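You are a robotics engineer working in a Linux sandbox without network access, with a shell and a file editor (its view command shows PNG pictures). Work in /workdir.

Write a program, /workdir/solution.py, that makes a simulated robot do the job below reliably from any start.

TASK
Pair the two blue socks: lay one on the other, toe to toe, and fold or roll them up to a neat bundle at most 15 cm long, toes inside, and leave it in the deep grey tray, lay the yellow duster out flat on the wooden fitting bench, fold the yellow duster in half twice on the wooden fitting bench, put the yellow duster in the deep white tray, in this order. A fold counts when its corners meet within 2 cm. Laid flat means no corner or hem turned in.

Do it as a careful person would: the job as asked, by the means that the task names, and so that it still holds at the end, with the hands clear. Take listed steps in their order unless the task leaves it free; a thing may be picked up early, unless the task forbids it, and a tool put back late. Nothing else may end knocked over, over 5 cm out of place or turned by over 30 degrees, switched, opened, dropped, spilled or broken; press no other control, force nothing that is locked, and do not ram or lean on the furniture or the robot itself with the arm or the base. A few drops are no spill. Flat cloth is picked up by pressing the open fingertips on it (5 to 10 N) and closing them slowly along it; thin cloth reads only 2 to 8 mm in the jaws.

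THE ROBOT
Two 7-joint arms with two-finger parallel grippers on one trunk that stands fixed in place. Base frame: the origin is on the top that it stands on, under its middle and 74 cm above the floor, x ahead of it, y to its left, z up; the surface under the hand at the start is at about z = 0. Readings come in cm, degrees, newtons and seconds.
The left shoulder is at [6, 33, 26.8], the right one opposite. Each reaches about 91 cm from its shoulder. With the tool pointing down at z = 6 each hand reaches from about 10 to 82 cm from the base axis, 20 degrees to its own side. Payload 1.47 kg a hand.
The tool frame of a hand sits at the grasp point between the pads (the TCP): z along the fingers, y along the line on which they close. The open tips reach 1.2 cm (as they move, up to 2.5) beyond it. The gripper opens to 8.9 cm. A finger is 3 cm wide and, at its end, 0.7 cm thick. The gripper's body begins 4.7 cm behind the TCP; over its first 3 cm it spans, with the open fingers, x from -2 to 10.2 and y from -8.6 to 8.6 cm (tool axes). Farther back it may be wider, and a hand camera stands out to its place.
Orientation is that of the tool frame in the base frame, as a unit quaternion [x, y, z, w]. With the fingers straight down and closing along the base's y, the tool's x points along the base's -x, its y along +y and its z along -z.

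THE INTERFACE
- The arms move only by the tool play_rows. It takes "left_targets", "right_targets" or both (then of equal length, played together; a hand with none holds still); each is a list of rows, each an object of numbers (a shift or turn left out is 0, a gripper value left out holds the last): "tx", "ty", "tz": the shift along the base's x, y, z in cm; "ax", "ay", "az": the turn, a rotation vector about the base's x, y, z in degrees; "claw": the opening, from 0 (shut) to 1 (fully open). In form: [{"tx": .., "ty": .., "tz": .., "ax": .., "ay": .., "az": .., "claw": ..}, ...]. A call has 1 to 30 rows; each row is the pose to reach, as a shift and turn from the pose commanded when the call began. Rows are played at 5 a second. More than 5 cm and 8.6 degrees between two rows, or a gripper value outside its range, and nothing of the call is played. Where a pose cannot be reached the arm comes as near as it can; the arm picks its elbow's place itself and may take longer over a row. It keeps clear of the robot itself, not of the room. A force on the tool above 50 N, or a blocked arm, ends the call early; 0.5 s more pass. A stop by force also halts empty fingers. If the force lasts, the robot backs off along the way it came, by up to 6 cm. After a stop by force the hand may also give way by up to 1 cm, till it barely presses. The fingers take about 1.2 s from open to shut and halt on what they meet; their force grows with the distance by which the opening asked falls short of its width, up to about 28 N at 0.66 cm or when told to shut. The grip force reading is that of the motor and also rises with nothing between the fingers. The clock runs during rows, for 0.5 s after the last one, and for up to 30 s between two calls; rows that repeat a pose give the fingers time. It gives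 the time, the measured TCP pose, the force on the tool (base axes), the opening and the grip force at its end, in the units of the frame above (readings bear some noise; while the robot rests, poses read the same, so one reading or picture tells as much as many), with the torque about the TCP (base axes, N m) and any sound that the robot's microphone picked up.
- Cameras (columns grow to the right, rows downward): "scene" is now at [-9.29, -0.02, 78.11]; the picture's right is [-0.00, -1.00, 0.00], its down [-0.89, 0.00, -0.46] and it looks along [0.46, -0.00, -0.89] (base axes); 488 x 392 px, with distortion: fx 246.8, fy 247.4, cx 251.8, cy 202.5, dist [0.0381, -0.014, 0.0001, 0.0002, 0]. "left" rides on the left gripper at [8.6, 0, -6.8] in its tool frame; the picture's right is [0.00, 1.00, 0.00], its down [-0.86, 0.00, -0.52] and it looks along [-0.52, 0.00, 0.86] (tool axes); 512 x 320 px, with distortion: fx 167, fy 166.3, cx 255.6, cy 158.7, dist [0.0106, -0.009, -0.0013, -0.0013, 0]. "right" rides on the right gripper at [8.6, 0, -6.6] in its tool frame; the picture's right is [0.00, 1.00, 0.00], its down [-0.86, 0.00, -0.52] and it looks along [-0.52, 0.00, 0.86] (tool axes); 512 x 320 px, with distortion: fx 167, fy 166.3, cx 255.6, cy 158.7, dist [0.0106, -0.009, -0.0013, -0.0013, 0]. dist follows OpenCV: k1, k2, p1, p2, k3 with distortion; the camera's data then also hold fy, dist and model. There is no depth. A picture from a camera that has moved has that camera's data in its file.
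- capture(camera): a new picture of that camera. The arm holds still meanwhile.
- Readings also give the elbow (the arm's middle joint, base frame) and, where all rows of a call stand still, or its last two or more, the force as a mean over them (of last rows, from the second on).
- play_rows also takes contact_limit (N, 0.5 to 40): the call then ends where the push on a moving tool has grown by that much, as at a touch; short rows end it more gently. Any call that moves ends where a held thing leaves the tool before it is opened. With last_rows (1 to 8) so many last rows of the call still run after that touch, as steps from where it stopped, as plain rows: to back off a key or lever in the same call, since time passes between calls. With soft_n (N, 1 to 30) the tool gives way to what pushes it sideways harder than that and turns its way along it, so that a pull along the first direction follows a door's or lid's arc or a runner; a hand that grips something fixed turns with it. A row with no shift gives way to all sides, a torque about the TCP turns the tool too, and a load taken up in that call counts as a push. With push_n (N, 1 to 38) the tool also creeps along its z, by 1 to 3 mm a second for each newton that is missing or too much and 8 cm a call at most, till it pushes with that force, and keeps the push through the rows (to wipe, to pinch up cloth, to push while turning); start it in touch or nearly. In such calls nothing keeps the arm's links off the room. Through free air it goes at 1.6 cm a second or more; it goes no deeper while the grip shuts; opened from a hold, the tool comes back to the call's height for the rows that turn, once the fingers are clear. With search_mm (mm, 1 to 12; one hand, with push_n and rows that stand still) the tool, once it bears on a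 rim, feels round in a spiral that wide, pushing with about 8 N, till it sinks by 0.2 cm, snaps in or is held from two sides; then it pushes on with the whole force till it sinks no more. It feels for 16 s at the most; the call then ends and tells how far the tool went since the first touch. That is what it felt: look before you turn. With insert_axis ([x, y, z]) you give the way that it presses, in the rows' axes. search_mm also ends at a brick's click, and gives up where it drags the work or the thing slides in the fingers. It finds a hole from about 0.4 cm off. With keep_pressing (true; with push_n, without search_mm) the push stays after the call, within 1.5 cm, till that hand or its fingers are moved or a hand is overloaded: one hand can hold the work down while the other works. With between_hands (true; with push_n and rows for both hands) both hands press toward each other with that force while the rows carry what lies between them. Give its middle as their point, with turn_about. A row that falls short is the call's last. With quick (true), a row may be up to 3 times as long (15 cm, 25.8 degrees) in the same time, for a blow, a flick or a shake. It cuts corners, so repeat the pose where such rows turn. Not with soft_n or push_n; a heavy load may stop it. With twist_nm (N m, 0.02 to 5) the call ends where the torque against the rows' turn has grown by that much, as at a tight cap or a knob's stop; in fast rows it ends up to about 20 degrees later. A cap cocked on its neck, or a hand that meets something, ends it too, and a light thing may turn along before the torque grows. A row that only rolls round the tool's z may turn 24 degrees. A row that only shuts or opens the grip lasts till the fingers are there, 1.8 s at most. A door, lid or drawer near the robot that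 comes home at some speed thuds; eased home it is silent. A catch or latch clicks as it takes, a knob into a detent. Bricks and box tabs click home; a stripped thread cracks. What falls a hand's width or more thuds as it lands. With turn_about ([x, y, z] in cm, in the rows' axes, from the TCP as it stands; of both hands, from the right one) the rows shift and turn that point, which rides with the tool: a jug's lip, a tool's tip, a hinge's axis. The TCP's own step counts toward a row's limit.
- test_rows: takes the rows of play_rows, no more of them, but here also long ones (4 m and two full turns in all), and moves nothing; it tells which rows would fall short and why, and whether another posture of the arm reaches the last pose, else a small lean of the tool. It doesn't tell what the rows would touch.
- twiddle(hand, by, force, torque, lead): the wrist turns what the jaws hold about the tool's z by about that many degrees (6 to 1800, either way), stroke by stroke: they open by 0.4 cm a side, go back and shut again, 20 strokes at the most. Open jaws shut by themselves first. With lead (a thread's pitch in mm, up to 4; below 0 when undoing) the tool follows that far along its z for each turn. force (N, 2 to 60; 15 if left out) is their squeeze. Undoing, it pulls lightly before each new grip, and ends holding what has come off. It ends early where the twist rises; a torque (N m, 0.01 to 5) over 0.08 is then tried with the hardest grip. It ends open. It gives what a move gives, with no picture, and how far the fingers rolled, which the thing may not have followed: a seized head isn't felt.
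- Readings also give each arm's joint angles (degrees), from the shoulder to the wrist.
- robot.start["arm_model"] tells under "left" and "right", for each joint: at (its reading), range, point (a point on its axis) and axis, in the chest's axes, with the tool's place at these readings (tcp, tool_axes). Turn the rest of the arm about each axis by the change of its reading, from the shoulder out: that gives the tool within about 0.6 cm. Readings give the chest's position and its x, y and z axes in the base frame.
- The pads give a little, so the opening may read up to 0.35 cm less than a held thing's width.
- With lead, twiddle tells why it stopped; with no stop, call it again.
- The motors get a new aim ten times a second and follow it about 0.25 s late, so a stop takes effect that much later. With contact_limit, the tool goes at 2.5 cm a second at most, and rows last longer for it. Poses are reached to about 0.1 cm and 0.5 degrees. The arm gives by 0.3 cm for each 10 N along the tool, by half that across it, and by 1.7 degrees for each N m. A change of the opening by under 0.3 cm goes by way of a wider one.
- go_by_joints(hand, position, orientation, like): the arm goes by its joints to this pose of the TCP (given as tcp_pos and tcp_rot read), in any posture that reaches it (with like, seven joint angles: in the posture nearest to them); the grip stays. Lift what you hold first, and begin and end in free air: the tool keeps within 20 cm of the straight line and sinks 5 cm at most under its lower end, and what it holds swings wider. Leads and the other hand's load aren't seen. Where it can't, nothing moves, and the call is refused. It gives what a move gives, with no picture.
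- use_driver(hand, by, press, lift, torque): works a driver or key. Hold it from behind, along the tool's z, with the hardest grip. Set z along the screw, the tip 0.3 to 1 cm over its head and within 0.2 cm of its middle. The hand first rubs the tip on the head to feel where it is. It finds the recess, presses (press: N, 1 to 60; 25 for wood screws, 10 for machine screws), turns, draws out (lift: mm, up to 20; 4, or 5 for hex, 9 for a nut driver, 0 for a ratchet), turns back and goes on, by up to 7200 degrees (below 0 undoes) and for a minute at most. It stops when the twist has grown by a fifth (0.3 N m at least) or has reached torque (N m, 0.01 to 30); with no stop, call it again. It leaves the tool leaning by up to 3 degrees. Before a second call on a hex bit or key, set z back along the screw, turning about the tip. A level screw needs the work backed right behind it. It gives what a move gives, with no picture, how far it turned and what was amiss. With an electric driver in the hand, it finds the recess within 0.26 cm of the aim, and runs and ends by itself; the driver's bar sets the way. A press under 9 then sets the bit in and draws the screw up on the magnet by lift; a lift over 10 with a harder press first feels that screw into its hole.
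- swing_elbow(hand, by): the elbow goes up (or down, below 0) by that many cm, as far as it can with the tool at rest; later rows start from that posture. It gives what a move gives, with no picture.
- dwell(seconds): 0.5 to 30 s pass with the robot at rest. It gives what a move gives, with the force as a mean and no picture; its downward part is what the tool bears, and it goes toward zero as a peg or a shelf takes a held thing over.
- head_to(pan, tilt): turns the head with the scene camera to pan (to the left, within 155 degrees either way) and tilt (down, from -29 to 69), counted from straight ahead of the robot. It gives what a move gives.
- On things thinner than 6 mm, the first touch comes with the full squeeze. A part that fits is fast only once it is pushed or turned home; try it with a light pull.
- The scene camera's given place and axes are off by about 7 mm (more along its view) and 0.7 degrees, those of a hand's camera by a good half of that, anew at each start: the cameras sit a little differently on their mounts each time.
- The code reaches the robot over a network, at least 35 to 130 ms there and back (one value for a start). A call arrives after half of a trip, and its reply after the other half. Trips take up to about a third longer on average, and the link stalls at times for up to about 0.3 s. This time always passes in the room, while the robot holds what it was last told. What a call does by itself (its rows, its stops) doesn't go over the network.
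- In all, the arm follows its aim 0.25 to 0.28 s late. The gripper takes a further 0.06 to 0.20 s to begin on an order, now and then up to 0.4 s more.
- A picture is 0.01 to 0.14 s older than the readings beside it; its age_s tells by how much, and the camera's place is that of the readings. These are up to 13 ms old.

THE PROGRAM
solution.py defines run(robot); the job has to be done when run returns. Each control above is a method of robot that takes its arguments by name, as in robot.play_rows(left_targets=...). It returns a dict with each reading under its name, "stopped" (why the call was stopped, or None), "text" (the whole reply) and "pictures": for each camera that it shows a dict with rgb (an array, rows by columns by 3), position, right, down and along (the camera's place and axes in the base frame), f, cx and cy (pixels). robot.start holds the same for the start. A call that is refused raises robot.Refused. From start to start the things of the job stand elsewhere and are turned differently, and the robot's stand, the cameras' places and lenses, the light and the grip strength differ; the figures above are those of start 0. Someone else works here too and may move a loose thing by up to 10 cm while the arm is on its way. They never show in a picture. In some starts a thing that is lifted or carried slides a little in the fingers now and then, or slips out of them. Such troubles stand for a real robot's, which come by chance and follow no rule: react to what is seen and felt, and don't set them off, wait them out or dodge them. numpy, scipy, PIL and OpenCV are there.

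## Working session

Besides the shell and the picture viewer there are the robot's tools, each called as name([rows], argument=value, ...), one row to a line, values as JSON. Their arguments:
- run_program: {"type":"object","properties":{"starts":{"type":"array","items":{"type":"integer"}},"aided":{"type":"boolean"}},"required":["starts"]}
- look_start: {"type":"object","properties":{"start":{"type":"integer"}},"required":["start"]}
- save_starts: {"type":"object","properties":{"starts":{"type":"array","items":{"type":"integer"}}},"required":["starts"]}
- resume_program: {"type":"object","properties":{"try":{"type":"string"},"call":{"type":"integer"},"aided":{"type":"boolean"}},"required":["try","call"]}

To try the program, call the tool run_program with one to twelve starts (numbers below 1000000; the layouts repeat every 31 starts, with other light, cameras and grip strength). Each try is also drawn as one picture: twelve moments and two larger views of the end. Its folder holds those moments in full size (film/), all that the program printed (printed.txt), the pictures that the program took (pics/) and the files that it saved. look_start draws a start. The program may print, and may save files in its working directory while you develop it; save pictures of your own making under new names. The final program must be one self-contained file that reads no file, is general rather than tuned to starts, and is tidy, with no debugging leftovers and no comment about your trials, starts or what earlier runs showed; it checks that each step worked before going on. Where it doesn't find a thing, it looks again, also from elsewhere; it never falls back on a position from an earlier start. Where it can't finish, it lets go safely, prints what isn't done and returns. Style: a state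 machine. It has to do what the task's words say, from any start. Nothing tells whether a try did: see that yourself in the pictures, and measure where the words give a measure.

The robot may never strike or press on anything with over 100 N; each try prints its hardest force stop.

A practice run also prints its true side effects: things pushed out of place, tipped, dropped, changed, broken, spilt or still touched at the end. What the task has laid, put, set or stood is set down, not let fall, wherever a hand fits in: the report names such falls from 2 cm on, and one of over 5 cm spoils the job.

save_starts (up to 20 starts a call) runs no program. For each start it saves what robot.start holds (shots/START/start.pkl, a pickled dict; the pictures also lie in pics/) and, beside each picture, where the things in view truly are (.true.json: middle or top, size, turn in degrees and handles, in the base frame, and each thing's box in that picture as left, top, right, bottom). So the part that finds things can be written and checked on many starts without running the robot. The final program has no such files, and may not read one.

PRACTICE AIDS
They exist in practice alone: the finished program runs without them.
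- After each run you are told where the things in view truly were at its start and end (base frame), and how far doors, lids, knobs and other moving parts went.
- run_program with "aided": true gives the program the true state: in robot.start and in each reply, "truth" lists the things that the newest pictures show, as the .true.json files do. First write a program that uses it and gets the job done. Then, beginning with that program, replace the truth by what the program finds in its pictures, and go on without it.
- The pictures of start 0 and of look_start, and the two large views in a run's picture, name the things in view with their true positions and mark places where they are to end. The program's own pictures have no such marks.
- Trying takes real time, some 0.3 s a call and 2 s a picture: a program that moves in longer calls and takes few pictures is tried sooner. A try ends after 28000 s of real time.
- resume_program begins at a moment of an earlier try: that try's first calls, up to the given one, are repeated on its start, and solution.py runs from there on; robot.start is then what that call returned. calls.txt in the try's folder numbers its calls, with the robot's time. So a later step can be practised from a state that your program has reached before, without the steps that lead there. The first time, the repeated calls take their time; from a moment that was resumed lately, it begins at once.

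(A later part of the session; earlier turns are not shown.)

```bash
cd /workdir && cat src/e_job.py
```

```text
# --------------------------------------------------------------------------------------------
# The job
# --------------------------------------------------------------------------------------------

PANS = (-70.0, 70.0, 0.0)
COLOUR = {"socks": is_blue, "duster": is_yellow}
FOLD_HEIGHT = 1.8
TOES_ACROSS = True
GRIP_SIDE = 0.0
DUSTER_SIDE = 0.0


class Job:
    """The state machine. Each state looks, acts and returns the next state."""

    def __init__(self, robot):
        self.arms = Arms(robot)
        self.room = None
        self.places = {}        # the box round each cloth where it was seen last
        self.sites = None
        self.leg = None         # direction from the socks' heels to their cuffs
        self.flat = None        # the laid-out duster's corners
        self.stage = {"socks": 0, "duster": 0}

    # Finding things ---------------------------------------------------------------------------

    def patches(self, view, name, around, half=45.0):
        return [shape for shape in cloth_in(view, COLOUR[name], around, half=half) if self.room.bench.distance(shape.centre) < 3.0]

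    def find(self, name):
        """The patches of a cloth, all of it in view of a hand's camera."""
        place = self.places[name]
        for _ in range(4):
            shapes = self.patches(self.arms.look(replace(place, size=place.size + 5.0)), name, place.centre)
            if not shapes:
                place = self.search(name)
                continue
            outline = np.vstack([shape.outline for shape in shapes])
            place = self.places[name] = Box.around(outline)
            if all(shape.whole for shape in shapes):
                return shapes
            cut = np.vstack([shape.outline[shape.unseen] for shape in shapes])
            place = Box.around(np.vstack([outline, cut + 8.0 * direction(cut - place.centre)]))
        raise Setback(f"no clear view of the {name}")

    def search(self, name, views=()):
        """Roughly where a cloth is: from the head's pictures, else from a hand that goes over the bench."""
        bench = self.room.bench
        if not views:
            self.arms.travel({})
            views = [self.arms.scene(pan) for pan in PANS]
        tiles = (self.arms.look(Box(bench.centre + unit(bench.angle) * along, bench.angle, np.array([30.0, 50.0])))
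                 for along in (45.0, -45.0, 15.0, -15.0))
        for group in chain([views], ([tile] for tile in tiles)):
            outlines = [shape.outline for view in group for shape in self.patches(view, name, bench.centre, 80.0)]
            if outlines:
                return Box.around(np.vstack(outlines))
        raise Setback(f"the {name} cannot be found")

    def find_trays(self, views=()):
        """Looks at the places where the bench has not been seen bare until both trays are found."""
        self.room.trays, found = {}, []
        grid = Grid(self.room.bench.centre, 80.0, 1.0)
        unseen = self.room.free(grid.points) > 0
        reachable = np.max([self.room.margin(hand, Pose(grid.points, 1.0, heading(grid.points - SHOULDER[hand][:2]),
                                                        direction(grid.points - SHOULDER[hand][:2]) * lean))
                            for hand in HANDS for lean in (-25.0, 0.0, 25.0)], axis=0) > 0
        for _ in range(10):
            for view in views:
                surfaces = Surfaces(view, grid, 0.0)
                unseen &= ~ndimage.binary_opening(surfaces.wood | surfaces.cloth)
            spot = grid.points.reshape(-1, 2)[(ndimage.distance_transform_edt(unseen) * np.where(reachable, 1.0, 0.3)).argmax()]
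            views = [self.arms.look(Box(spot, 0.0, np.full(2, TRAY_SIDE)))]
            unseen &= norm(grid.points - spot) > 3.0
            for whiteness, tray in trays_in(views[0], self.room.bench, spot):
                if norm(tray.centre - spot) < 16.0 and all(norm(tray.centre - known.centre) > 12.0 for _, known in found):
                    found.append((whiteness, tray))
                    unseen &= tray.distance(grid.points) > 1.0
            if len(found) >= 2:
                found.sort(key=lambda entry: entry[0])
                self.room.trays = {"grey": found[0][1], "white": found[-1][1]}
                return
        raise Setback("the trays cannot be found")

    def find_tray(self, name, holding=None):
        """Looks at a tray again, which someone may have moved."""
        for _ in range(3):
            old = self.room.trays[name]
            view = self.arms.look(replace(old, size=old.size + 4.0), holding)
            trays = [tray for whiteness, tray in trays_in(view, self.room.bench, old.centre)
                     if norm(tray.centre - old.centre) < 14.0 and whiteness * (1 if name == "white" else -1) > -1.0]
            if not trays:
                break
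            tray = self.room.trays[name] = min(trays, key=lambda tray: norm(tray.centre - old.centre))
            if norm(tray.centre - old.centre) < 3.0:
                return tray
        raise Setback(f"the {name} tray is not where it was")

    # Handling ---------------------------------------------------------------------------------

    def reach_for(self, name, shape, grips, opening):
        """Brings the hands over their grips; returns the grips as corrected by a close look."""
        self.arms.travel(grips, opening)
        shifts = {hand: shift_since(shape, self.arms.picture(hand), COLOUR[name], grip.xy) for hand, grip in grips.items()}
        if any(shift is None for shift in shifts.values()):
            raise Setback(f"the {name} moved")
        return {hand: grip.shifted(shifts[hand]) for hand, grip in grips.items()}

    def take(self, name, shape, grips, opening, top=1.0, press=0.45):
        grips = self.reach_for(name, shape, grips, opening)
        self.arms.pinch(grips, top, press)
        return grips

    def take_edge(self, name, flap, hand, grip, inward):
        """Scoops up an edge; returns how far it was from where it was expected."""
        found = self.reach_for(name, self.shapes[0], {hand: grip}, flap.bite + OVERHANG)[hand]
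        self.arms.scoop(hand, found, inward, flap.top, flap.press, flap.thickness)
        self.peek(hand)
        return found.xy - grip.xy

    def peek(self, hand):
        self.arms.picture(hand)

    def fold_over(self, name, flap, edge, inward, place):
        _, hand, grip, goal = plan_flap(self.room, flap, edge, inward, place)
        self.take_edge(name, flap, hand, grip, inward)
        self.arms.glide({hand: fold_path(self.arms.pose(hand), goal, flap.height, flap.lean)}, 2.0)
        self.arms.check_hold([hand])
        self.peek(hand)
        self.arms.open_from(hand, inward if flap.lean > 10 else -inward, flap.jaws)
        self.peek(hand)
        pose = self.arms.pose(hand).shifted(inward * flap.wipe)
        if flap.wipe:
            self.arms.glide({hand: [pose]}, 1.0)
        back = -pose.axes()[2] * 4.0
        self.arms.glide({hand: [pose.shifted(back[:2], back[2]), replace(pose.shifted(back[:2], 9.0), lean=np.zeros(2))]}, 2.0)

    def stow(self, name, flap, inward, tray_name):
        """Takes a folded cloth by an edge and lays it in a tray."""
        shape = self.shapes[0]
        size = shape.extent(inward)
        hanging = size[0] - flap.bite
        _, hand, grip, side = plan_stow(self.room, flap, shape.end(-inward), inward, size, self.room.trays[tray_name])
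        self.take_edge(name, flap, hand, grip, inward)
        held = replace(self.arms.pose(hand), lean=np.zeros(2))
        self.arms.glide({hand: lay_path(held, inward, hanging)[-2::-1]}, 1.5)
        for _ in range(3):
            tray = self.find_tray(tray_name, hand)
            _, place, inward = plan_place(self.room, hand, tray, flap, size, side)
            path = lay_path(place, inward, hanging)
            self.arms.travel({hand: path[0].shifted(up=TRAY_HEIGHT)})
            self.arms.check_hold([hand])
            if not tray_gone(self.arms.picture(hand), tray):
                break
        else:
            raise Setback(f"the {tray_name} tray is not where it was seen")
        self.arms.glide({hand: path}, 1.5)
        self.peek(hand)
        self.arms.open_from(hand, inward, flap.jaws)
        self.arms.glide({hand: [self.arms.pose(hand).shifted(up=up) for up in (4.0, 10.0)]}, 2.0)
        self.places[name] = self.room.trays[tray_name]
        return inward

    def put_down(self):
        """Lowers whatever the hands hold onto the bench and lets go."""
        holding = [hand for hand in HANDS if self.arms.opening[hand] < 1.0]
        if holding:
            self.arms.feel({hand: replace(self.arms.pose(hand), z=1.5) for hand in holding}, 0.5, 4.0)
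            self.arms.let_go(holding, 4.5)

    # States -----------------------------------------------------------------------------------

    def survey(self):
        views = [self.arms.scene(pan) for pan in PANS]
        bench = bench_in(views)
        if bench is None:
            raise Setback("the bench cannot be found")
        self.room = self.arms.room = Room(bench)
        for view in views:
            view.balance(bench)
        for hand in HANDS:
            self.arms.straighten(hand)
        self.places = {name: self.search(name, views) for name in COLOUR}
        self.find_trays(views)
        return self.inspect_socks

    def inspect_socks(self):
        self.shapes = self.find("socks")
        return [self.stack_socks, self.fold_toes, self.fold_heels, self.stow_socks, self.inspect_duster][self.stage["socks"]]

    def stack_socks(self):
        _, hand, upper, lower, grip = plan_stack(self.room, [Sock(shape) for shape in (self.shapes if len(self.shapes) > 1 else self.shapes[0].cut_at_notches())[:2]])
        for sock, lean, other in ((lower, 20.0, upper), (upper, 0.0, lower)):
            if toe_room(self.room, sock, lean) < RIM_ROOM:
                self.draw(sock, lean, other)
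                return self.inspect_socks
        grip = self.take("socks", upper.shape, {hand: grip}, TOE_JAWS)[hand]
        path = stack_path(grip, upper, lower)
        self.arms.glide({hand: path[:4]}, 3.5)
        self.arms.glide({hand: path[4:5]}, 2.0)
        self.arms.glide({hand: path[5:]}, 2.5)
        self.arms.let_go([hand], TOE_JAWS)
        self.places["socks"], self.leg = lower.shape.box, lower.leg
        self.stage["socks"] = 1
        return self.inspect_socks

    def draw(self, sock, lean, other):
        hand, grip, shift = plan_draw(self.room, sock, lean, other)
        grip = self.take("socks", sock.shape, {hand: grip}, TOE_JAWS)[hand]
        self.arms.glide({hand: [grip.shifted(up=1.5), grip.shifted(shift, 1.5), grip.shifted(shift, 0.8)]}, 1.2)
        self.arms.let_go([hand], TOE_JAWS + 1.0)

    def fold_toes(self):
        pair = Sock(self.shapes[0], self.leg)
        self.leg, self.instep = pair.leg, -pair.heel_side
        place = pair.cuff - pair.leg * TOES_SHORT + left_of(pair.leg) * self.instep * TOES_ASIDE
        over = direction(place - pair.toe)
        if TOES_ACROSS:
            goal = place - over * TOES.short
            grips = [(hand, unwound(hand, Pose(pair.on_foot(2.2, 0.0), 0.0, heading(-over)))) for hand in HANDS]
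            hand, grip = max(grips, key=lambda g: path_score(self.room, *g, fold_path(g[1], goal, TOES.height, TOES.lean)))
            grip = self.take("socks", pair.shape, {hand: grip}, OPEN, 1.8, 0.8)[hand]
            self.peek(hand)
            self.arms.glide({hand: fold_path(grip, goal, TOES.height, TOES.lean)}, 2.5)
            self.peek(hand)
            self.arms.let_go([hand], 6.0)
        else:
            self.fold_over("socks", TOES, pair.toe, over, place)
        self.places["socks"] = Box((pair.bend + pair.cuff) / 2, heading(pair.leg), np.array([24.0, 12.0]))
        self.stage["socks"] = 2
        return self.inspect_socks

    def fold_heels(self):
        shape = self.shapes[0]
        leg = self.leg = unit(wrap(shape.box.angle, heading(self.leg), 180.0))
        self.fold_over("socks", HEELS, shape.end(-leg), leg, shape.end(leg) + left_of(leg) * self.instep * HEELS_ASIDE)
        self.stage["socks"] = 3
        return self.inspect_socks

    def stow_socks(self):
        self.stow("socks", BUNDLE, turned(self.leg, GRIP_SIDE), "grey")
        self.stage["socks"] = 4
        return self.inspect_socks

    def inspect_duster(self):
        self.shapes = self.find("duster")
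        shape = self.shapes[0]
        if self.stage["duster"] == 0:
            self.flat = square_corners(shape)
            if self.flat and shape.area > 780 and shape.box.size[1] > 0.9 * shape.box.size[0]:
                return self.fold_in_half
            self.sites = self.sites or Sites(self.room)
            self.plan = best_spread(self.room, self.sites, shape)
            return self.spread_duster if self.plan else self.drag_duster
        return [None, self.fold_in_quarter, self.stow_duster, None][self.stage["duster"]]

    def drag_duster(self):
        shape = self.shapes[0]
        plans = [(plan_drag(self.room, corner), corner) for corner in shape.corners() if corner.quality() > 0.02]
        (_, hand, grip, end), _ = max(plans, key=lambda plan: plan[0][0] + 8 * plan[1].quality())
        grip = self.take("duster", shape, {hand: grip}, CORNER_JAWS, 1.5)[hand]
        length, way = norm(end.xy - grip.xy), direction(end.xy - grip.xy)
        self.places["duster"] = Box(end.xy - 14.0 * way, heading(way), np.array([34.0, 26.0]))
        pull = [replace(end, xy=grip.xy + way * along, z=6.0) for along in (10.0, length - 5.0)]
        self.arms.glide({hand: [grip.shifted(up=3.0), *pull, end]}, 3.5)
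        self.arms.let_go([hand], CORNER_JAWS + 0.5)
        return self.inspect_duster

    def spread_duster(self):
        def glide(stages, step):
            self.arms.glide({hand: [stage[hand] for stage in stages] for hand in HANDS}, step)

        plan = self.plan
        grips = self.take("duster", self.shapes[0], plan.grips, CORNER_JAWS)
        hem = grips["left"].xy - grips["right"].xy
        gap, start, end = norm(hem) - 1.0, -SIDE / 2 - RUN_UP, SIDE / 2 - 1.5
        hang = plan.held(start, HANG, gap)

        def between(share, z):
            middle = sum(grips[hand].toward(hang[hand], share).xy for hand in HANDS) / 2
            across = unit(heading(hem) + share * wrap(heading(plan.across) - heading(hem)))
            return {hand: Pose(middle + across * SIGN[hand] * gap / 2, z, grips[hand].toward(hang[hand], share).turn) for hand in HANDS}

        self.places["duster"] = Box(plan.centre, heading(plan.ahead), np.full(2, SIDE))
        glide([between(0.0, 3.0), between(0.4, HANG - 5.0), between(0.7, HANG), hang], 3.5)
        self.arms.feel({hand: self.room.within_reach(hand, pose) for hand, pose in plan.held(start, HANG, SIDE + 4.0).items()}, 0.2, 2.5)
        gap = norm(self.arms.pose("left").xy - self.arms.pose("right").xy) - 0.4
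        glide([plan.held(start, HANG, gap)], 2.5)
        glide([plan.held(along, z, gap) for along, z in ((start + 3.0, HANG - 4.5), (end - 17.0, 17.0), (end - 3.0, 3.5), (end, 0.9))], 2.5)
        self.arms.let_go(HANDS, CORNER_JAWS + 0.5)
        return self.inspect_duster

    def fold_in_half(self):
        shape = self.shapes[0]
        _, grips, goals = plan_first_fold(self.room, self.flat)
        grips = self.take("duster", shape, grips, CORNER_JAWS)
        hem = direction(grips["left"].xy - grips["right"].xy)
        paths = {hand: fold_path(grips[hand], goals[hand], FOLD_HEIGHT) for hand in HANDS}
        self.arms.glide({hand: [pose.shifted(-0.3 * SIGN[hand] * hem) for pose in path[:-1]] + path[-1:] for hand, path in paths.items()}, 2.5)
        self.arms.let_go(HANDS, CORNER_JAWS + 0.5)
        over = direction(goals["left"] - grips["left"].xy)
        self.places["duster"] = Box(shape.centre + 7.0 * over, heading(hem), np.array([SIDE, SIDE / 2]))
        self.stage["duster"] = 1
        return self.inspect_duster

    def fold_in_quarter(self):
        shape = self.shapes[0]
        self.over = max(unit(shape.box.angle + np.array([0.0, 180.0])),
                        key=lambda over: plan_flap(self.room, HALVED, shape.end(-over), over, shape.end(over))[0])
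        self.fold_over("duster", HALVED, shape.end(-self.over), self.over, shape.end(self.over))
        self.places["duster"] = Box(shape.centre + 7.0 * self.over, shape.box.angle, np.full(2, SIDE / 2))
        self.stage["duster"] = 2
        return self.inspect_duster

    def stow_duster(self):
        self.over = turned(self.stow("duster", QUARTERED, turned(self.over, DUSTER_SIDE), "white"), -DUSTER_SIDE)
        self.stage["duster"] = 3
        return self.inspect_duster
```

```bash
cd /workdir && cat src/d_plans.py
```

```text
# --------------------------------------------------------------------------------------------
# Plans for the duster
# --------------------------------------------------------------------------------------------

SIDE = 30.0                 # room to allow for the laid-out duster
RUN_UP = 5.0                # how far its hem is dragged when it is laid
HANG = 30.0                 # height at which it is held up
CORNER_JAWS = 4.0           # opening for a pinch at a corner
OVERHANG = 0.5              # how far outside a hem the outer finger starts
SIDE_IN = 1.2               # how far from the hem beside it a corner is pinched
LAND = 3.8                  # how far short of its place a folded-over hem is let go
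RIM_ROOM = 0.5              # how far the gripper is to stay from a tray's walls


@dataclass
class Flap:
    """How layers of cloth are taken by their edge and let go again."""
    bite: float             # from the edge to the finger that presses on them
    top: float              # the most that they may stand over the bench
    press: float            # how far they are pressed down
    thickness: float        # in the shut jaws
    short: float = 0.0      # how far short of the edge's place the jaws stop
    height: float = 2.0     # of the fingertips when they let go
    lean: float = 0.0       # of the fingers then, back toward the crease
    jaws: float = 4.0       # the opening that lets go
    wipe: float = 0.0

    def grip(self, hand, edge, inward, side):
        return unwound(hand, Pose(edge + inward * (self.bite - OVERHANG) / 2, 0.0, heading(inward) + side))


HALVED = Flap(bite=4.2, top=1.5, press=0.35, thickness=1.1, short=4.5, height=2.4)
QUARTERED = Flap(bite=5.5, top=3.0, press=0.4, thickness=2.0, height=1.8)
TOES = Flap(bite=4.5, top=1.8, press=0.3, thickness=0.6, short=4.0, height=2.0)
HEELS = Flap(bite=5.0, top=3.0, press=0.35, thickness=1.0, short=4.0, height=3.0)
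BUNDLE = Flap(bite=6.5, top=4.0, press=0.5, thickness=1.8, height=2.2)


def corner_grip(corner, toward, turn_side):
    """The pinch at a corner that closes across the hem which leads most nearly toward a heading."""
    hem = max((turned(corner.inward, a) for a in (-45, 45)), key=lambda leg: leg @ toward)
    close = np.sqrt(2) * corner.inward - hem
    return Pose(corner.xy + close * (CORNER_JAWS / 2 - OVERHANG) + hem * SIDE_IN, 0.0, heading(hem * turn_side))


def path_score(room, hand, grip, path):
    """How well one arm can pinch and then follow a path: zero at best."""
    lean, margin = room.leaning(hand, Pose.stacked(path), alone=True)
    return 3 * min(room.margin(hand, grip, alone=True) - 1.0, 0.0) + 3 * min(margin.min(), 0.0) - norm(lean).max() / 30


def upright_margin(room, hand, xy, axis):
    """The margin for pinching at points with the camera one way or the other along an axis."""
    return np.max([room.margin(hand, unwound(hand, Pose(xy, 0.0, heading(axis * side)))) for side in (-1, 1)], axis=0)


def carry_margin(room, hand, xy, z, axis):
    """The same for carrying, where the hand may lean at a small cost."""
    leans = [room.leaning(hand, unwound(hand, Pose(xy, z, heading(axis * side)))) for side in (-1, 1)]
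    return np.max([np.minimum(margin, 1.0) - norm(lean) / 60 for lean, margin in leans], axis=0)


def pair_score(room, stages):
    """How well both arms can take the poses of a two-handed move. The first poses are pinches."""
    scores = []
    for number, poses in enumerate(stages):
        if number == 0:
            scores += [3 * np.minimum(room.margin(hand, pose), 1.0) - 3 for hand, pose in poses.items()]
        else:
            leans = {hand: room.leaning(hand, pose) for hand, pose in poses.items()}
            scores += [3 * np.minimum(margin, 0.0) - norm(lean) / 30 for lean, margin in leans.values()]
            poses = {hand: replace(pose, lean=leans[hand][0]) for hand, pose in poses.items()}
        scores.append(np.minimum(Arm("left", poses["left"]).gap(Arm("right", poses["right"])) - 3.0, 0.0))
    return np.min(np.broadcast_arrays(*scores), axis=0)


class Sites:
    """Places where both hands can lay the duster out and fold it, with a score for each."""

    def __init__(self, room, keep=500):
        x, y, angle = (v.ravel() for v in np.meshgrid(np.arange(10.0, 75.0, 2.0), np.arange(-45.0, 60.0, 2.0), np.arange(0.0, 360.0, 7.5)))
        centre, ahead = np.stack([x, y], -1), unit(angle)
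        across = left_of(ahead) * np.sign(ahead[:, :1])
        use = (across[:, 1] > 0.45) & (room.free(centre) > SIDE / 2)
        centre, ahead, across = centre[use], ahead[use], across[use]
        rim = [(a, b) for a in np.linspace(-SIDE / 2 - RUN_UP / 2, SIDE / 2, 7) for b in np.linspace(-SIDE / 2, SIDE / 2, 7)]
        clear = np.min([room.free(centre + ahead * a + across * b) for a, b in rim], axis=0)
        use = clear > 1.0
        centre, ahead, across, clear = centre[use], ahead[use], across[use], clear[use]

        def both(margin, along, *z):
            return np.min([margin(room, hand, centre + ahead * along + across * SIGN[hand] * (SIDE / 2 - SIDE_IN), *z, across)
                           for hand in HANDS], axis=0)

        pinch = [both(upright_margin, end * (SIDE / 2 - 1.5)) for end in (1, -1)]
        reach = [both(carry_margin, end * (SIDE / 2 - 2.0), 1.0) for end in (1, -1)]
        lay = np.minimum(both(carry_margin, -SIDE / 2 - RUN_UP, HANG), reach[0])
        fold = np.maximum(np.minimum(pinch[0], reach[1]), np.minimum(pinch[1], reach[0]))
        score = (3 * lay + 3 * np.minimum(fold, 1.0) + np.clip(pinch, -3.0, 2.5).sum(axis=0) / 2
                 + 0.7 * np.minimum(clear, 6.0) + 2 * across[:, 1])
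        best = np.concatenate([np.nonzero(way)[0][np.argsort(-score[way])[:keep // 2]] for way in (ahead[:, 0] > 0, ahead[:, 0] <= 0)])
        self.centre, self.ahead, self.across = centre[best], ahead[best], across[best]
        self.score = score[best] - score.max(initial=-np.inf)


@dataclass
class Spread:
    """How to take the duster by two corners and lay it out."""
    score: float
    grips: dict
    turns: dict
    centre: np.ndarray
    ahead: np.ndarray
    across: np.ndarray

    def held(self, along, z, gap):
        return {hand: Pose(self.centre + self.ahead * along + self.across * SIGN[hand] * gap / 2, z, self.turns[hand]) for hand in HANDS}


def plan_spread(room, sites, corners):
    """The best way to lay the duster out by the corner for each hand."""
    hem = direction(corners["left"].xy - corners["right"].xy)
    swing = wrap(heading(sites.across) - heading(hem))
    body = np.sign(cross(hem, corners["left"].inward + corners["right"].inward))
    flipped = body * cross(sites.across, sites.ahead) > 0
    plans = []
    for sides in ((-1, -1), (1, -1), (1, 1), (-1, 1)):
        grips = {hand: unwound(hand, corner_grip(corners[hand], -SIGN[hand] * hem, side)) for hand, side in zip(HANDS, sides)}
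        if pair_score(room, [grips]) < -4:
            continue
        turns = {hand: wrap(heading(sites.across), grips[hand].turn + swing, 180.0) for hand in HANDS}
        ways = Spread(0.0, grips, turns, sites.centre, sites.ahead, sites.across)
        hang = ways.held(-SIDE / 2 - RUN_UP, HANG, norm(grips["left"].xy - grips["right"].xy) - 1.0)
        halfway = {hand: replace(grips[hand].toward(hang[hand], 0.4), z=HANG - 5) for hand in HANDS}
        score = (2 * pair_score(room, [grips, halfway, hang, ways.held(SIDE / 2 - 1.5, 1.0, SIDE - 2 * SIDE_IN)]) + sites.score
                 - 4.0 * flipped - np.abs(swing) / 90 - norm(hang["left"].xy - grips["left"].xy) / 60)
        i = score.argmax()
        plans.append(Spread(score[i], grips, {hand: turns[hand][i] for hand in HANDS}, sites.centre[i], sites.ahead[i], sites.across[i]))
    return max(plans, key=lambda plan: plan.score, default=None)


def best_spread(room, sites, shape):
    """The best way to lay the duster out by two corners that seem to share a hem; None if there is none."""
    plans = []
    for left, right in permutations([corner for corner in shape.corners() if corner.quality() > 0.2], 2):
        hem = left.xy - right.xy
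        skew = max(abs(wrap(heading(left.inward) - heading(-hem))), abs(wrap(heading(right.inward) - heading(hem))))
        same_side = cross(hem, left.inward) * cross(hem, right.inward) > 0
        if 19 < norm(hem) < 33 and direction(hem)[1] > 0.1 and same_side and skew < 100:
            plan = plan_spread(room, sites, {"left": left, "right": right})
            if plan and plan.score > -14:
                plans.append((plan.score + 10 * left.quality() * right.quality(), plan))
    return max(plans, key=lambda entry: entry[0])[1] if plans else None


def fold_path(grip, goal, end_height, end_lean=0.0):
    """The arc along which a pinched hem is carried over to a goal."""
    way = goal - grip.xy
    return [Pose(grip.xy + way * share, max(rise * norm(way), end_height + lift), grip.turn,
                 grip.lean * (1 - share) - direction(way) * end_lean * share)
            for share, rise, lift in ((0.03, 0.0, 1.5), (0.25, 0.28, 0.0), (0.5, 0.38, 0.0), (0.75, 0.28, 0.0), (0.95, 0.0, 2.0), (1.0, 0.0, 0.0))]


def plan_first_fold(room, corners):
    """The best hem to carry over with both hands: its score, the pinches and where they go."""
    plans = []
    for i in range(4):
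        for order in (1, -1):
            source = dict(zip(HANDS, (corners[i], corners[(i + 1) % 4])[::order]))
            target = dict(zip(HANDS, (corners[i - 1], corners[(i + 2) % 4])[::order]))
            hem = direction(source["left"].xy - source["right"].xy)
            over = direction(sum(target[hand].xy - source[hand].xy for hand in HANDS))
            goals = {hand: target[hand].xy - over * LAND - SIGN[hand] * hem * SIDE_IN for hand in HANDS}
            for sides in ((-1, -1), (1, -1), (1, 1), (-1, 1)) if hem[1] > 0.2 else ():
                grips = {hand: unwound(hand, corner_grip(source[hand], -SIGN[hand] * hem, side)) for hand, side in zip(HANDS, sides)}
                paths = {hand: fold_path(grips[hand], goals[hand], 1.0) for hand in HANDS}
                score = pair_score(room, [grips] + [{hand: paths[hand][k] for hand in HANDS} for k in (2, -1)])
                plans.append((score + 0.3 * hem[1], grips, goals))
    return max(plans, key=lambda plan: plan[0])


def plan_flap(room, flap, edge, inward, place):
    """The best way to carry an edge over to a place: its score, the hand, the grip and the goal."""
    plans, goal = [], place - direction(place - edge) * flap.short
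    for hand, side in product(HANDS, (-90, 90)):
        grip = flap.grip(hand, edge, inward, side)
        rims = room.off_rims(replace(grip, lean=inward * 8.0), flap.bite + OVERHANG)
        score = path_score(room, hand, grip, fold_path(grip, goal, flap.height, flap.lean)) + 10 * min(rims - RIM_ROOM, 0.0)
        plans.append((score - abs(Arm(hand, grip).roll) / 300, hand, grip, goal))
    return max(plans, key=lambda plan: plan[0])


def plan_drag(room, corner):
    """The best way to pull the duster along by a corner, so that it opens and comes to lie where
    both hands reach it: its score, the hand, the pinch and the pose at which the pull ends."""
    ends = Grid((40.0, 10.0), 48.0, 4.0).points.reshape(-1, 2)
    ends = ends[(room.free(ends) > 5.0) & (norm(ends - corner.xy) > 20.0)]
    length, way = norm(ends - corner.xy), direction(ends - corner.xy)
    tails = ends - 24.0 * way
    leftward = way[:, 1:] > 0
    reach = np.minimum(upright_margin(room, "left", np.where(leftward, ends, tails), way),
                       upright_margin(room, "right", np.where(leftward, tails, ends), way))
    lying = np.min([room.free(ends - way * back) - width for back, width in ((0, 6), (8, 10), (16, 14), (24, 14))], axis=0)
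    passing = np.min([room.off_obstacles(ends - way * length[:, None] * share) for share in np.linspace(0, 0.8, 9)], axis=0)
    score = (np.minimum(reach, 4.0) + 0.6 * np.minimum(lying, 0.0) + 0.3 * np.minimum(passing - 12.0, 0.0)
             - 1.5 * (way @ corner.inward) + 2 * np.abs(way[:, 1]) - np.abs(length - 38.0) / 12)
    plans = []
    for hand in HANDS:
        for leg, side in ((45, 1), (45, -1), (-45, 1), (-45, -1)):
            grip = unwound(hand, corner_grip(corner, turned(corner.inward, leg), side))
            end = Pose(ends, 1.0, grip.turn + wrap(heading(-way) - heading(corner.inward)))
            margins = [room.leaning(hand, replace(end, z=z), alone=True)[1] for z in (1.0, CLEAR)]
            total = score + 8 * (min(room.margin(hand, grip, alone=True), room.off_rims(grip, CORNER_JAWS), 0.5) + np.minimum(np.min(margins, axis=0), 0.5))
            plans.append((total.max() - abs(Arm(hand, grip).roll) / 300, hand, grip, end.at(total.argmax())))
    return max(plans, key=lambda plan: plan[0])


# --------------------------------------------------------------------------------------------
# Plans for the socks and the trays
# --------------------------------------------------------------------------------------------

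TOE_GRIP = (3.9, 2.7)       # back from the toe and toward the sole: the sock hangs straight from there
TOE_JAWS = 3.0
LAY_BIAS = 3.0              # angle by which a sock is laid away from its heel's side
TOES_SHORT = 5.0            # how far short of the cuffs the toes are laid
TOES_ASIDE = 0.0
HEELS_ASIDE = 0.0


def hanging_path(grip, rise, place, lay):
    """Peels a sock off the bench along one heading, and lays it down along another with its held end at a place."""
    up = [(1, 4, 5), (9, 12, 15), (22, 25, 30), (32, 37, 45)]
    down = [(35, 37, 45), (35, 35.5, 45), (20, 21.5, 35), (7, 8.5, 25), (0, 1.2, 20)]
    return [Pose(start.xy + unit(way) * along, z, start.turn, unit(way) * lean)
            for start, way, steps in ((grip, rise, up), (place, lay, down)) for along, z, lean in steps]


def plan_stack(room, socks):
    """The best way to lay one sock on the other: its score, the hand, the upper sock and the pinch."""
    plans = []
    for hand, side, (upper, lower) in product(HANDS, (-90, 90), (socks, socks[::-1])):
        grip = unwound(hand, Pose(upper.on_foot(*TOE_GRIP), 0.0, heading(upper.chord) + side))
        score = path_score(room, hand, grip, stack_path(grip, upper, lower)) + min(room.free(lower.shape.outline).min(), 6.0) / 2
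        plans.append((score - abs(Arm(hand, grip).roll) / 300, hand, upper, lower, grip))
    return max(plans, key=lambda plan: plan[0])


def stack_path(grip, upper, lower):
    place = Pose(lower.on_foot(*TOE_GRIP), 0.0, grip.turn + wrap(heading(lower.chord) - heading(upper.chord)))
    return hanging_path(grip, heading(upper.chord), place, heading(lower.chord) - lower.heel_side * LAY_BIAS)


def toe_room(room, sock, lean, shift=np.zeros(2)):
    """How far the gripper is from the trays when it holds a sock's toe on the bench."""
    return room.off_rims(Pose(sock.on_foot(*TOE_GRIP) + shift, 0.0, heading(sock.chord) + 90, sock.chord * lean), TOE_JAWS)


def plan_draw(room, sock, lean, other):
    """The best way to draw a sock along by its cuff till its toe has room: the hand, the pinch and the shift."""
    shifts = (np.arange(2.0, 12.0)[:, None, None] * unit(heading(sock.chord) + np.arange(-30.0, 31.0, 5.0))).reshape(-1, 2)
    outlines = sock.shape.outline[::5] + shifts[:, None]
    score = (5 * np.minimum(toe_room(room, sock, lean, shifts - 0.5 * direction(shifts)), RIM_ROOM + 0.2) - norm(shifts) / 5
             + np.minimum(room.free(outlines).min(axis=1), 0.5) - np.abs(cross(sock.chord, shifts)) / 3
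             + 2 * np.minimum(other.shape.distance(outlines).min(axis=1), 0.8))
    plans = []
    for hand in HANDS:
        xy = sock.cuff - sock.leg * 2.5
        grip = room.within_reach(hand, Pose(xy, 0.0, heading(xy - SHOULDER[hand][:2])))
        total = score + 3 * np.minimum(room.leaning(hand, grip.shifted(shifts, 1.0), alone=True)[1], 0.0) + path_score(room, hand, grip, [grip])
        plans.append((total.max(), hand, grip, shifts[total.argmax()]))
    return max(plans, key=lambda plan: plan[0])[1:]


def lay_path(place, inward, hanging):
    """Lowers what hangs from the jaws and draws it back, so that it comes to lie along inward from a place."""
    return [replace(place, xy=place.xy + inward * ahead, z=place.z + up)
            for ahead, up in ((hanging - 1.0, max(hanging + 2.0, 8.0)), (hanging - 1.5, hanging - 1.5), (0.4 * hanging, 0.55 * hanging), (0.0, 0.0))]


def plan_place(room, hand, tray, flap, size, side):
    """The best way to lay something that is held by an edge square in a tray: its score, the pose
    at which it is let go, and the way that it lies from there. size is its length and width."""
    slack = np.maximum((TRAY_SIDE - size) / 2 - 2.0, 0.0)
    along, across, angle, tilt = (v.ravel() for v in np.meshgrid(*(np.linspace(-1, 1, 5) * most for most in slack),
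                                                                 tray.angle + np.arange(4) * 90.0, np.arange(-20.0, 21.0, 5.0)))
    inward, turn = unit(angle), angle + side
    xy = tray.centre + inward * (along + flap.bite - (size[0] + flap.thickness) / 2)[:, None] + left_of(inward) * across[:, None]
    poses = unwound(hand, Pose(xy, flap.height, turn, unit(turn) * tilt[:, None]))
    margin = np.min([room.margin(hand, pose, alone=True) for pose in lay_path(poses, inward, size[0] - flap.bite)], axis=0)
    rims = room.off_rims(poses.shifted(-inward * (flap.jaws - flap.thickness) / 2), flap.jaws)
    score = (3 * np.minimum(margin - 0.5, 0.0) + 5 * np.minimum(rims - RIM_ROOM, 0.0) - np.abs(tilt) / 10 - np.hypot(along, across) / 3
             - np.abs(Arm(hand, poses).roll) / 300)
    return score.max(), poses.at(score.argmax()), inward[score.argmax()]


def plan_stow(room, flap, edge, inward, size, tray):
    """The best way to take something by an edge to a tray: its score, the hand, the grip and the camera's side."""
    plans = []
    for hand, side in product(HANDS, (-90, 90)):
        grip = flap.grip(hand, edge, inward, side)
        rims = room.off_rims(replace(grip, lean=inward * 12.0), flap.bite + OVERHANG)
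        score = (path_score(room, hand, grip, [grip.shifted(up=CLEAR)]) + 10 * min(rims - RIM_ROOM, 0.0)
                 + plan_place(room, hand, tray, flap, size, side)[0])
        plans.append((score - abs(Arm(hand, grip).roll) / 300, hand, grip, side))
    return max(plans, key=lambda plan: plan[0])
```

```bash
cd /workdir && cat src/c_arms.py; cat dev/tail.py dev/drive.py dev/e15.py
```

```text
# --------------------------------------------------------------------------------------------
# Arms
# --------------------------------------------------------------------------------------------

class Arms:
    """Moves, pinches and looks with either hand or both. Paths are given as {hand: [Pose, ...]}."""

    def __init__(self, robot):
        self.robot = robot
        self.room = None
        self.reading = robot.start
        self.aim = {hand: self.measured(hand) for hand in HANDS}
        self.turn = {hand: self.turn_by_joints(hand) for hand in HANDS}
        self.opening = {hand: OPEN for hand in HANDS}
        self.mount_errors = {hand: [] for hand in HANDS}

    def measured(self, hand):
        return np.array(self.reading[hand + "_tcp_pos"], float), Rotation.from_quat(self.reading[hand + "_tcp_rot"])

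    def joints(self, hand):
        return np.array(self.reading[hand + "_joint angles"], float)

    def turn_by_joints(self, hand):
        """Roughly the hand's turn, counted the way that its wrist is wound."""
        outward = heading(self.measured(hand)[0][:2] - SHOULDER[hand][:2])
        return outward + self.joints(hand)[6] * SIGN[hand]

    def force(self, hand):
        return np.array(self.reading.get(hand + "_mean force", self.reading[hand + "_ft_force"]), float)

    def width(self, hand):
        return float(self.reading[hand + "_gripper_width"])

    def pose(self, hand):
        pose = Pose.of_tool(*self.aim[hand], self.opening[hand])
        return replace(pose, turn=wrap(pose.turn, self.turn[hand]))

    def move(self, control, goals, **arguments):
        """Calls one of the robot's controls and returns why it stopped short of the goals, if it did."""
        try:
            self.reading = control(**arguments)
        except self.robot.Refused as refusal:
            raise NoWay(f"a move was refused: {refusal}")
        stopped = self.reading["stopped"]
        for hand in set(HANDS) - set(goals):
            if norm(self.measured(hand)[0] - self.aim[hand][0]) > 0.8:
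                self.aim[hand] = self.measured(hand)
        for hand, goal in goals.items():
            position, rotation = self.measured(hand)
            miss = norm(position - goal.tcp(self.opening[hand]))
            if stopped or miss > 0.8 or np.degrees((rotation * goal.rotation().inv()).magnitude()) > 3:
                self.aim[hand], self.turn[hand] = (position, rotation), self.turn_by_joints(hand)
            else:
                self.aim[hand], self.turn[hand] = (goal.tcp(self.opening[hand]), goal.rotation()), goal.turn
            if miss > 2.0 and not stopped:
                stopped = f"the {hand} hand fell short"
        return stopped

    def play(self, rows, openings=None, **options):
        """Plays rows of poses, as many for each hand, with the jaws' opening for each row if it is to
        change. Returns why they were stopped, if they were."""
        def row(hand, pose, opening):
            position, rotation = self.aim[hand]
            values = (*(pose.tcp(opening) - position), *(pose.rotation() * rotation.inv()).as_rotvec(degrees=True), opening / OPEN)
            return dict(zip(("tx", "ty", "tz", "ax", "ay", "az", "claw"), map(float, values)))

        rows = {hand: list(zip(poses, repeat(self.opening[hand]) if openings is None else openings)) for hand, poses in rows.items()}
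        for first in range(0, len(next(iter(rows.values()))), 30):
            part = {hand: steps[first:first + 30] for hand, steps in rows.items()}
            targets = {hand + "_targets": [row(hand, *step) for step in steps] for hand, steps in part.items()}
            self.opening.update({hand: steps[-1][1] for hand, steps in part.items()})
            stopped = self.move(self.robot.play_rows, {hand: steps[-1][0] for hand, steps in part.items()}, **targets, **options)
            if stopped:
                return stopped
        return None

    def rows_along(self, paths, step):
        rows = {hand: [] for hand in paths}
        last = {hand: self.pose(hand) for hand in paths}
        for goals in zip(*paths.values()):
            goals = dict(zip(paths, goals))
            count = 1
            for hand, goal in goals.items():
                swing = np.hypot(goal.turn - last[hand].turn, norm(goal.lean - last[hand].lean))
                way = norm(goal.tcp(0.0) - last[hand].tcp(0.0))
                count = max(count, int(np.ceil(way / step)), int(np.ceil(swing / 7.8)))
            for hand, goal in goals.items():
                rows[hand] += [last[hand].toward(goal, k / count) for k in range(1, count + 1)]
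            last = goals
        return rows

    def glide(self, paths, step=4.4, opening=None):
        """Moves through the poses, step cm a row at most. Both hands pass their poses together."""
        if opening is not None:
            self.opening.update({hand: opening for hand in paths})
        paths = {hand: [self.room.within_reach(hand, pose) for pose in path] for hand, path in paths.items()}
        for hand, path in paths.items():
            self.check_clear(hand, Pose.stacked(path), alone=len(paths) == 1)
        stopped = self.play(self.rows_along(paths, step))
        if stopped:
            raise Setback(stopped)

    def feel(self, goals, step, force):
        """Moves toward the goals until a hand meets that much resistance; tells whether one did."""
        stopped = self.play(self.rows_along({hand: [goal] for hand, goal in goals.items()}, step), contact_limit=force)
        if stopped and "as much as was asked" not in stopped:
            raise Setback(stopped)
        return bool(stopped)

    def swing(self, hand, goal):
        """Goes to a pose by the joints, which also sets the elbow straight up."""
        self.check_clear(hand, self.swept(hand, self.pose(hand), goal), alone=True)
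        stopped = self.move(self.robot.go_by_joints, {hand: goal}, hand=hand, position=goal.tcp(self.opening[hand]).tolist(),
                            orientation=goal.rotation().as_quat().tolist(), like=[float(q) for q in Arm(hand, goal).joints])
        if stopped:
            raise Setback(stopped)

    @staticmethod
    def swept(hand, start, goal):
        """The poses that a move by the joints passes."""
        return Pose.of_joints(hand, np.linspace(Arm(hand, start).joints, Arm(hand, goal).joints, 9))

    def check_clear(self, hand, poses, alone):
        now, then, other = Arm(hand, self.pose(hand)), Arm(hand, poses), Arm(OTHER[hand], self.pose(OTHER[hand]))
        if self.room.off_walls(then).min() < min(self.room.off_walls(now), 0.0) - 1.5:
            raise NoWay(f"the {hand} arm would touch a wall")
        if alone and then.gap(other).min() < min(now.gap(other), 0.0) - 1.5:
            raise NoWay(f"the {hand} arm would touch the other")

    def route(self, hand, goal, other_pose):
        """The way to a goal, direct or by one pose between, that keeps most clear, and how cramped it is."""
        start, base, other = self.pose(hand), SHOULDER[hand][:2], Arm(OTHER[hand], other_pose)
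        start = replace(start, z=max(start.z, CLEAR))

        def cramped(a, b):
            poses = self.swept(hand, a, b)
            bow = np.hypot(norm(poses.xy - np.linspace(*poses.xy[[0, -1]], 9)), poses.z - np.linspace(*poses.z[[0, -1]], 9))
            gaps = Arm(hand, poses).gap(other)[1:]
            lacks = (0.5 - self.room.margin(hand, poses)[1:-1], 2.5 - gaps, (8.0 - gaps) / 30, (bow - 16.0) / 2, CLEAR - 2.0 - poses.z)
            return sum(np.maximum(lack, 0.0).sum() for lack in lacks) + norm(a.xy - b.xy) / 100

        ways = [(cramped(start, goal), [goal])]
        for share in (0.0, 0.5, 1.0) if ways[0][0] > 1.0 else ():
            bearing = (1 - share) * heading(start.xy - base) + share * heading(goal.xy - base)
            roll = (Arm(hand, start).roll + Arm(hand, goal).roll) / 2
            for reach in (29.0, 37.0, 45.0, 53.0, 61.0):
                between = Pose(base + unit(bearing) * reach, CLEAR, bearing + roll)
                stop = 1.0 + max(0.5 - self.room.margin(hand, between), 0.0)
                ways.append((stop + cramped(start, between) + cramped(between, goal), [between, goal]))
        return min(ways, key=lambda way: way[0])

    def travel(self, goals, opening=None):
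        """Takes hands through free air to their goals, one after the other, and an idle hand home."""
        goals = {hand: self.room.within_reach(hand, replace(goal, z=max(goal.z, CLEAR))) for hand, goal in goals.items()}
        jaws = {hand: opening if opening is not None and hand in goals else self.opening[hand] for hand in HANDS}
        goals = {**self.room.home, **goals}
        now = {hand: self.pose(hand) for hand in HANDS}
        rising = {hand: [replace(now[hand], z=max(now[hand].z, CLEAR))] for hand in HANDS
                  if now[hand].z < CLEAR - 1.0 or jaws[hand] != self.opening[hand]}
        if rising:
            self.opening.update(jaws)
            self.glide(rising)
        orders = sorted(OTHER.items(), key=lambda order: self.route(order[0], goals[order[0]], now[order[1]])[0]
                        + self.route(order[1], goals[order[1]], goals[order[0]])[0])
        for order in orders:
            try:
                for hand in order:
                    if len(self.rows_along({hand: [goals[hand]]}, 0.5)[hand]) > 1 or abs(self.joints(hand)[2]) > 15:
                        for pose in self.route(hand, goals[hand], self.pose(OTHER[hand]))[1]:
                            self.swing(hand, pose)
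                return
            except NoWay:
                continue
        for hand in orders[0]:
            self.glide({hand: self.route(hand, goals[hand], self.pose(OTHER[hand]))[1]})

    def straighten(self, hand):
        """Brings an arm out of whatever posture it has: low into the nearest roomy place, then elbow up."""
        now = self.pose(hand)
        xy = Grid(now.xy, 36.0, 3.0).points.reshape(-1, 2)
        bearing = heading(xy - SHOULDER[hand][:2])
        places = Pose(xy, CLEAR + 3.0, bearing + np.clip(now.turn - bearing, 10 - ROLL_LIMIT, ROLL_LIMIT - 10))
        room = np.minimum(self.room.margin(hand, places), Arm(hand, places).gap(Arm(OTHER[hand], self.pose(OTHER[hand]))))
        place = places.at(np.argmax(np.minimum(room, 2.0) - norm(xy - now.xy) / 20))
        self.glide({hand: [place]})
        if Arm(hand, place).centres[2, 2] > self.reading[hand + "_elbow"][2] + 1.0:
            self.move(self.robot.swing_elbow, {}, hand=hand, by=20.0)
        self.swing(hand, place)

    def run_jaws(self, poses, openings):
        stopped = self.play(poses, openings)
        if stopped:
            raise Setback(stopped)

    def set_jaws(self, poses, opening, rest=1):
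        """Slowly opens or closes the jaws with the fingertips kept at their height, then rests for some rows."""
        now = min(max(self.width(hand) for hand in poses), OPEN)
        openings = [*np.linspace(now, opening, 2 + int(abs(opening - now) / 0.9)), *[opening] * rest]
        self.run_jaws({hand: [pose] * len(openings) for hand, pose in poses.items()}, openings)

    def touch(self, grips, top):
        """Lowers the fingertips onto cloth that is no higher than top; returns how high each hand met it."""
        self.glide({hand: [replace(grip, z=top + 0.3)] for hand, grip in grips.items()}, 3.0)
        heights = {}
        for hand, grip in grips.items():
            self.feel({hand: replace(grip, z=-0.3)}, 0.4, 3.5)
            heights[hand] = Pose.of_tool(*self.measured(hand), self.opening[hand]).z
        return heights

    def pinch(self, grips, top, press):
        """Presses the open fingertips on cloth and closes them along it."""
        heights = self.touch(grips, top)
        self.set_jaws({hand: replace(grip, z=max(heights[hand] - press, 0.03)) for hand, grip in grips.items()}, 0.0, rest=2)
        self.check_hold(grips)

    def scoop(self, hand, grip, inward, top, press, thickness):
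        """Takes layers of cloth by their edge: one fingertip presses them down and stays, while the
        other sweeps the edge in along the bench."""
        opening = self.opening[hand]
        pin, height = grip.xy + inward * opening / 2, max(self.touch({hand: grip}, top)[hand] - press, 0.1)

        def pose(width):
            tilt = min(np.degrees(np.arcsin(min(height / (width + FINGER_END), 1.0))), 22.0)
            return by_finger(pin, height, inward, grip.turn, tilt, width)

        widths = np.linspace(opening, thickness, 2 + int((opening - thickness) / 0.5))
        down = self.rows_along({hand: [pose(opening)]}, 0.5)[hand]
        self.run_jaws({hand: down + [pose(width) for width in widths] + [pose(thickness)] * 4},
                      [opening] * len(down) + [*widths] + [0.0] * 4)
        self.check_hold([hand])

    def check_hold(self, hands):
        for hand in hands:
            if self.width(hand) < 0.15:
                raise Setback(f"the {hand} hand holds nothing")

    def let_go(self, hands, opening):
        poses = {hand: self.pose(hand) for hand in hands}
        self.set_jaws(poses, opening)
        self.glide({hand: [pose.shifted(up=3), pose.shifted(up=8)] for hand, pose in poses.items()}, 2.7)

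    def open_from(self, hand, still, opening):
        """Opens the jaws so that the finger on one side stays where it is."""
        pose, now = self.pose(hand), self.width(hand)
        across = pose.axes()[1] * np.sign(pose.axes()[1][:2] @ still)
        widths = [*np.linspace(now, opening, 2 + int((opening - now) / 0.6)), opening]
        self.run_jaws({hand: [pose.shifted(across[:2] * (now - width) / 2, across[2] * (now - width) / 2) for width in widths]}, widths)

    def scene(self, pan, tilt=66.0):
        self.move(self.robot.head_to, {}, pan=pan, tilt=tilt)
        return self.picture("scene")

    def picture(self, camera):
        view = View(self.robot.capture(camera=camera)["pictures"][camera])
        if camera != "scene":
            self.correct(view, camera)
            view.block(Arm(OTHER[camera], self.pose(OTHER[camera])))
            for base in SHOULDER.values():
                view.block(Balls([[*base[:2], z] for z in (3, 9, 15, 21, 27)], [6.0, 6.0, 6.5, 8.5, 10.0]))
        if self.room:
            view.balance(self.room.bench)
        return view

    def correct(self, view, hand):
        tcp, rotation = self.measured(hand)
        if self.width(hand) > OPEN - 0.1:
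            error = view.mount_error(tcp, rotation)
            if error is not None:
                self.mount_errors[hand].append(error)
        if self.mount_errors[hand]:
            view.position = view.position + rotation.apply(np.median(self.mount_errors[hand], axis=0))
        view.block_fingers(tcp, rotation, self.width(hand))

    def lookout(self, box, hands):
        """A hand and a pose from which its camera has a box on the bench in view, clear of its fingers."""
        options, marks = [], np.c_[box.corners(), np.zeros(4)]
        for hand, height, slant, roll in product(hands, (36.0, 44.0), (0, 8, -8, 16, -16, 24, -24, 32), np.arange(-135.0, 136.0, 22.5)):
            now, outward = self.pose(hand), direction(box.centre - SHOULDER[hand][:2])
            turn = heading(outward) + roll
            pose = Pose(np.zeros(2), 0.0, turn, unit(turn) * 13.0 + outward * slant)
            camera = np.r_[box.centre - outward * height * np.tan(np.radians(slant)), height]
            tip = camera - pose.tcp(OPEN) - pose.rotation().apply(CAMERA_IN_TOOL)
            pose = replace(pose, xy=tip[:2], z=tip[2])
            right, down, along = CAMERA_AXES @ pose.rotation().inv().apply(marks - camera).T
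            cut = np.max([np.abs(right) - 1.4 * along, -down - 0.88 * along, down - 0.13 * along, np.zeros(4)])
            cost = (cut + height / 8 + abs(slant) / 4 + abs(turn - now.turn) / 90 + norm(pose.xy - now.xy) / 40
                    - 100 * min(self.room.margin(hand, pose, alone=True), 0.5))
            options.append((cost, hand, pose))
        return min(options, key=lambda option: option[0])[1:]

    def look(self, box, holding=None):
        """A picture of a part of the bench from above; by the hand that is holding something, if one is."""
        hand, pose = self.lookout(box, [holding] if holding else HANDS)
        self.travel({hand: pose}, None if holding else OPEN)
        return self.picture(hand)


# ---- development aids ----
import os, time
np.set_printoptions(precision=2, suppress=True, linewidth=200)
START = int(os.getcwd().split('start')[-1].split('_')[0])
def log(*a):
    with open('log.txt','a') as f: print(*a,file=f)
class Spy:
    def __init__(s, robot):
        s.r=robot; s.start=robot.start; s.Refused=robot.Refused; s.n=0; s.truth=robot.start.get('truth'); s.t=0
    def __getattr__(s,name):
        def call(**k):
            t=time.time(); r=getattr(s.r,name)(**k); s.n+=1; s.t=r.get('time_s',s.t)
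            hs=[h for h in HANDS if h+'_targets' in k or k.get('hand')==h]
            n=max([len(k.get(h+'_targets',[])) for h in HANDS])
            log(f"[{s.n}] {name} {n or ''} r{time.time()-t:.0f} t{r.get('time_s','')} {(r.get('stopped') or '')[:90]} {' '.join(r.get('pictures',{}))}", *[f"{h[0]} {r.get(h+'_tcp_pos')} F{r.get(h+'_ft_force')} w{r.get(h+'_gripper_width')} g{r.get(h+'_gripper_force')} E{np.round(r.get(h+'_elbow',0)).astype(int).tolist()} J{np.round(r.get(h+'_joint angles',0)).astype(int).tolist()}".replace(', ',',') for h in hs])
            if name=='go_by_joints': log('     like',np.round(k['like']).astype(int).tolist())
            if name=='capture' and isinstance(r.get('truth'),list):
                s.truth=r['truth']
                for t in r['truth']:
                    if 'own_corners' in t and t['name'][:4] in WATCH: log('     T',t['name'][:4],t['own_corners'],'top',t['top_z'],'open',t['lies_open'])
            return r
        return call
WATCH=['blue','yell']
_pic=Arms.picture
def _picture(self,camera):
    v=_pic(self,camera); v.tag=f'{self.robot.n:03d}'
    import pickle; os.makedirs('views',exist_ok=True)
    pickle.dump(dict(v.__dict__,rgb=np.clip(v.rgb+0.5,0,255).astype(np.uint8),blocked=np.packbits(v.blocked)),open(f'views/{v.tag}_{camera}_{NOTE[0]}.pkl','wb')); return v
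Arms.picture=_picture
NOTE=['']
def note(t): NOTE[0]=t; log('==',t)
def run(robot):
    import traceback
    r=Spy(robot); log('start',START,time.ctime())
    try: main(r)
    except Exception as e: log(traceback.format_exc()); print('EXC',repr(e)[:100])
    log('end',time.ctime())
def V(*a): return np.array(a,float)

def true_room(T):
    b=[t for t in T if 'bench' in t['name']][0]; R=Room(Box(V(*b['top'][:2]),b['yaw'],V(134,78)))
    for t in T:
        if 'tray' in t['name']: R.trays[t['name'].split()[1]]=Box(V(*t.get('centre',t.get('top'))[:2]),t['yaw'],V(21,20))
    return R
def drive(r,J,state,limit=26,until=None):
    fails=0
    for _ in range(limit):
        if state is None or state.__name__==until or fails>3: return state
        name=state.__name__; note(name if not name.startswith('inspect') else f'{name}{J.stage[name[8:]]}')
        try: state=state()
        except Setback as e:
            log('SETBACK',e); fails+=1; J.put_down(); state=J.survey if name=='survey' else J.inspect_duster if J.stage['socks']==4 and name!='inspect_socks' else J.inspect_socks
        if name=='inspect_duster' and hasattr(J,'over'): log('AX',(J.shapes[0].box.centre.round(1).tolist(),round(float(J.shapes[0].box.angle),1),round(float(heading(getattr(J,'lying',J.over))),1)))
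        if name.startswith('stow'): log('TRAYS',{k:(t.centre.round(1).tolist(),float(t.angle)) for k,t in J.room.trays.items()})
        if name.startswith('inspect'): log('SEEN',[(round(s.area),s.box.size.round(1).tolist(),round(float(norm(s.outline[::3,None]-s.outline[::3]).max()),1)) for s in getattr(J,'shapes',[])])
        if name=='survey' and J.room:
            R=true_room(r.start['truth']) if 'truth' in r.start else None; log('ROOM',R and (J.room.wall_offsets-R.wall_offsets,[(k,round(norm(t.centre-R.trays[k].centre),1)) for k,t in J.room.trays.items() if k in R.trays]))
def quick(r,state):
    """skip the survey: room and places from the truth"""
    J=Job(r); T=r.start.get('truth') or []
    if not any('bench' in t['name'] for t in T): T=r.capture(camera='scene')['truth']
    J.room=J.arms.room=true_room(T)
    for n,k in(('socks','blue'),('duster','yell')):
        pts=[c[:2] for t in T if t['name'].startswith(k) for c in t['own_corners']]
        if pts: J.places[n]=Box.around(np.array(pts))
    return J
def pop():
    import fcntl
    with open('/workdir/dev/queue.txt','r+') as f:
        fcntl.flock(f,fcntl.LOCK_EX); L=f.read().strip().split('\n'); f.seek(0); f.truncate(); f.write('\n'.join(L[1:])+'\n')
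    log('VAR',L[0]); return eval('dict('+L[0]+')')
def resumed(r,layout_start):
    import json
    J=Job(r); T=[t for c in('scene','left','right') for t in json.load(open(f'/workdir/shots/{layout_start}/pics/000_{c}.true.json'))['things']]
    J.room=J.arms.room=true_room(T)
    for h in HANDS: J.arms.opening[h]=OPEN if J.arms.width(h)>8.8 else J.arms.width(h)
    for c in HANDS:
        T=r.capture(camera=c)['truth']
        for n,k in(('socks','blue'),('duster','yell')):
            pts=[c[:2] for t in T if t['name'].startswith(k) for c in t['own_corners']+t['corners']]
            if pts: J.places[n]=Box.around(np.array(pts))
    return J
def see(J,name,tag):
    note(f'inspect_{name}{tag}'); J.shapes=J.find(name); log('SEEN',[(round(s.area),s.box.size.round(1).tolist(),s.box.centre.round(0).tolist()) for s in J.shapes]); return J.shapes[0]
def main(r):
    v=pop()
    for k,x in v.items():
        if isinstance(x,dict): globals()[k].__dict__.update(x)
        else: globals()[k]=x
    J=Job(r); drive(r,J,J.survey,limit=34)
```

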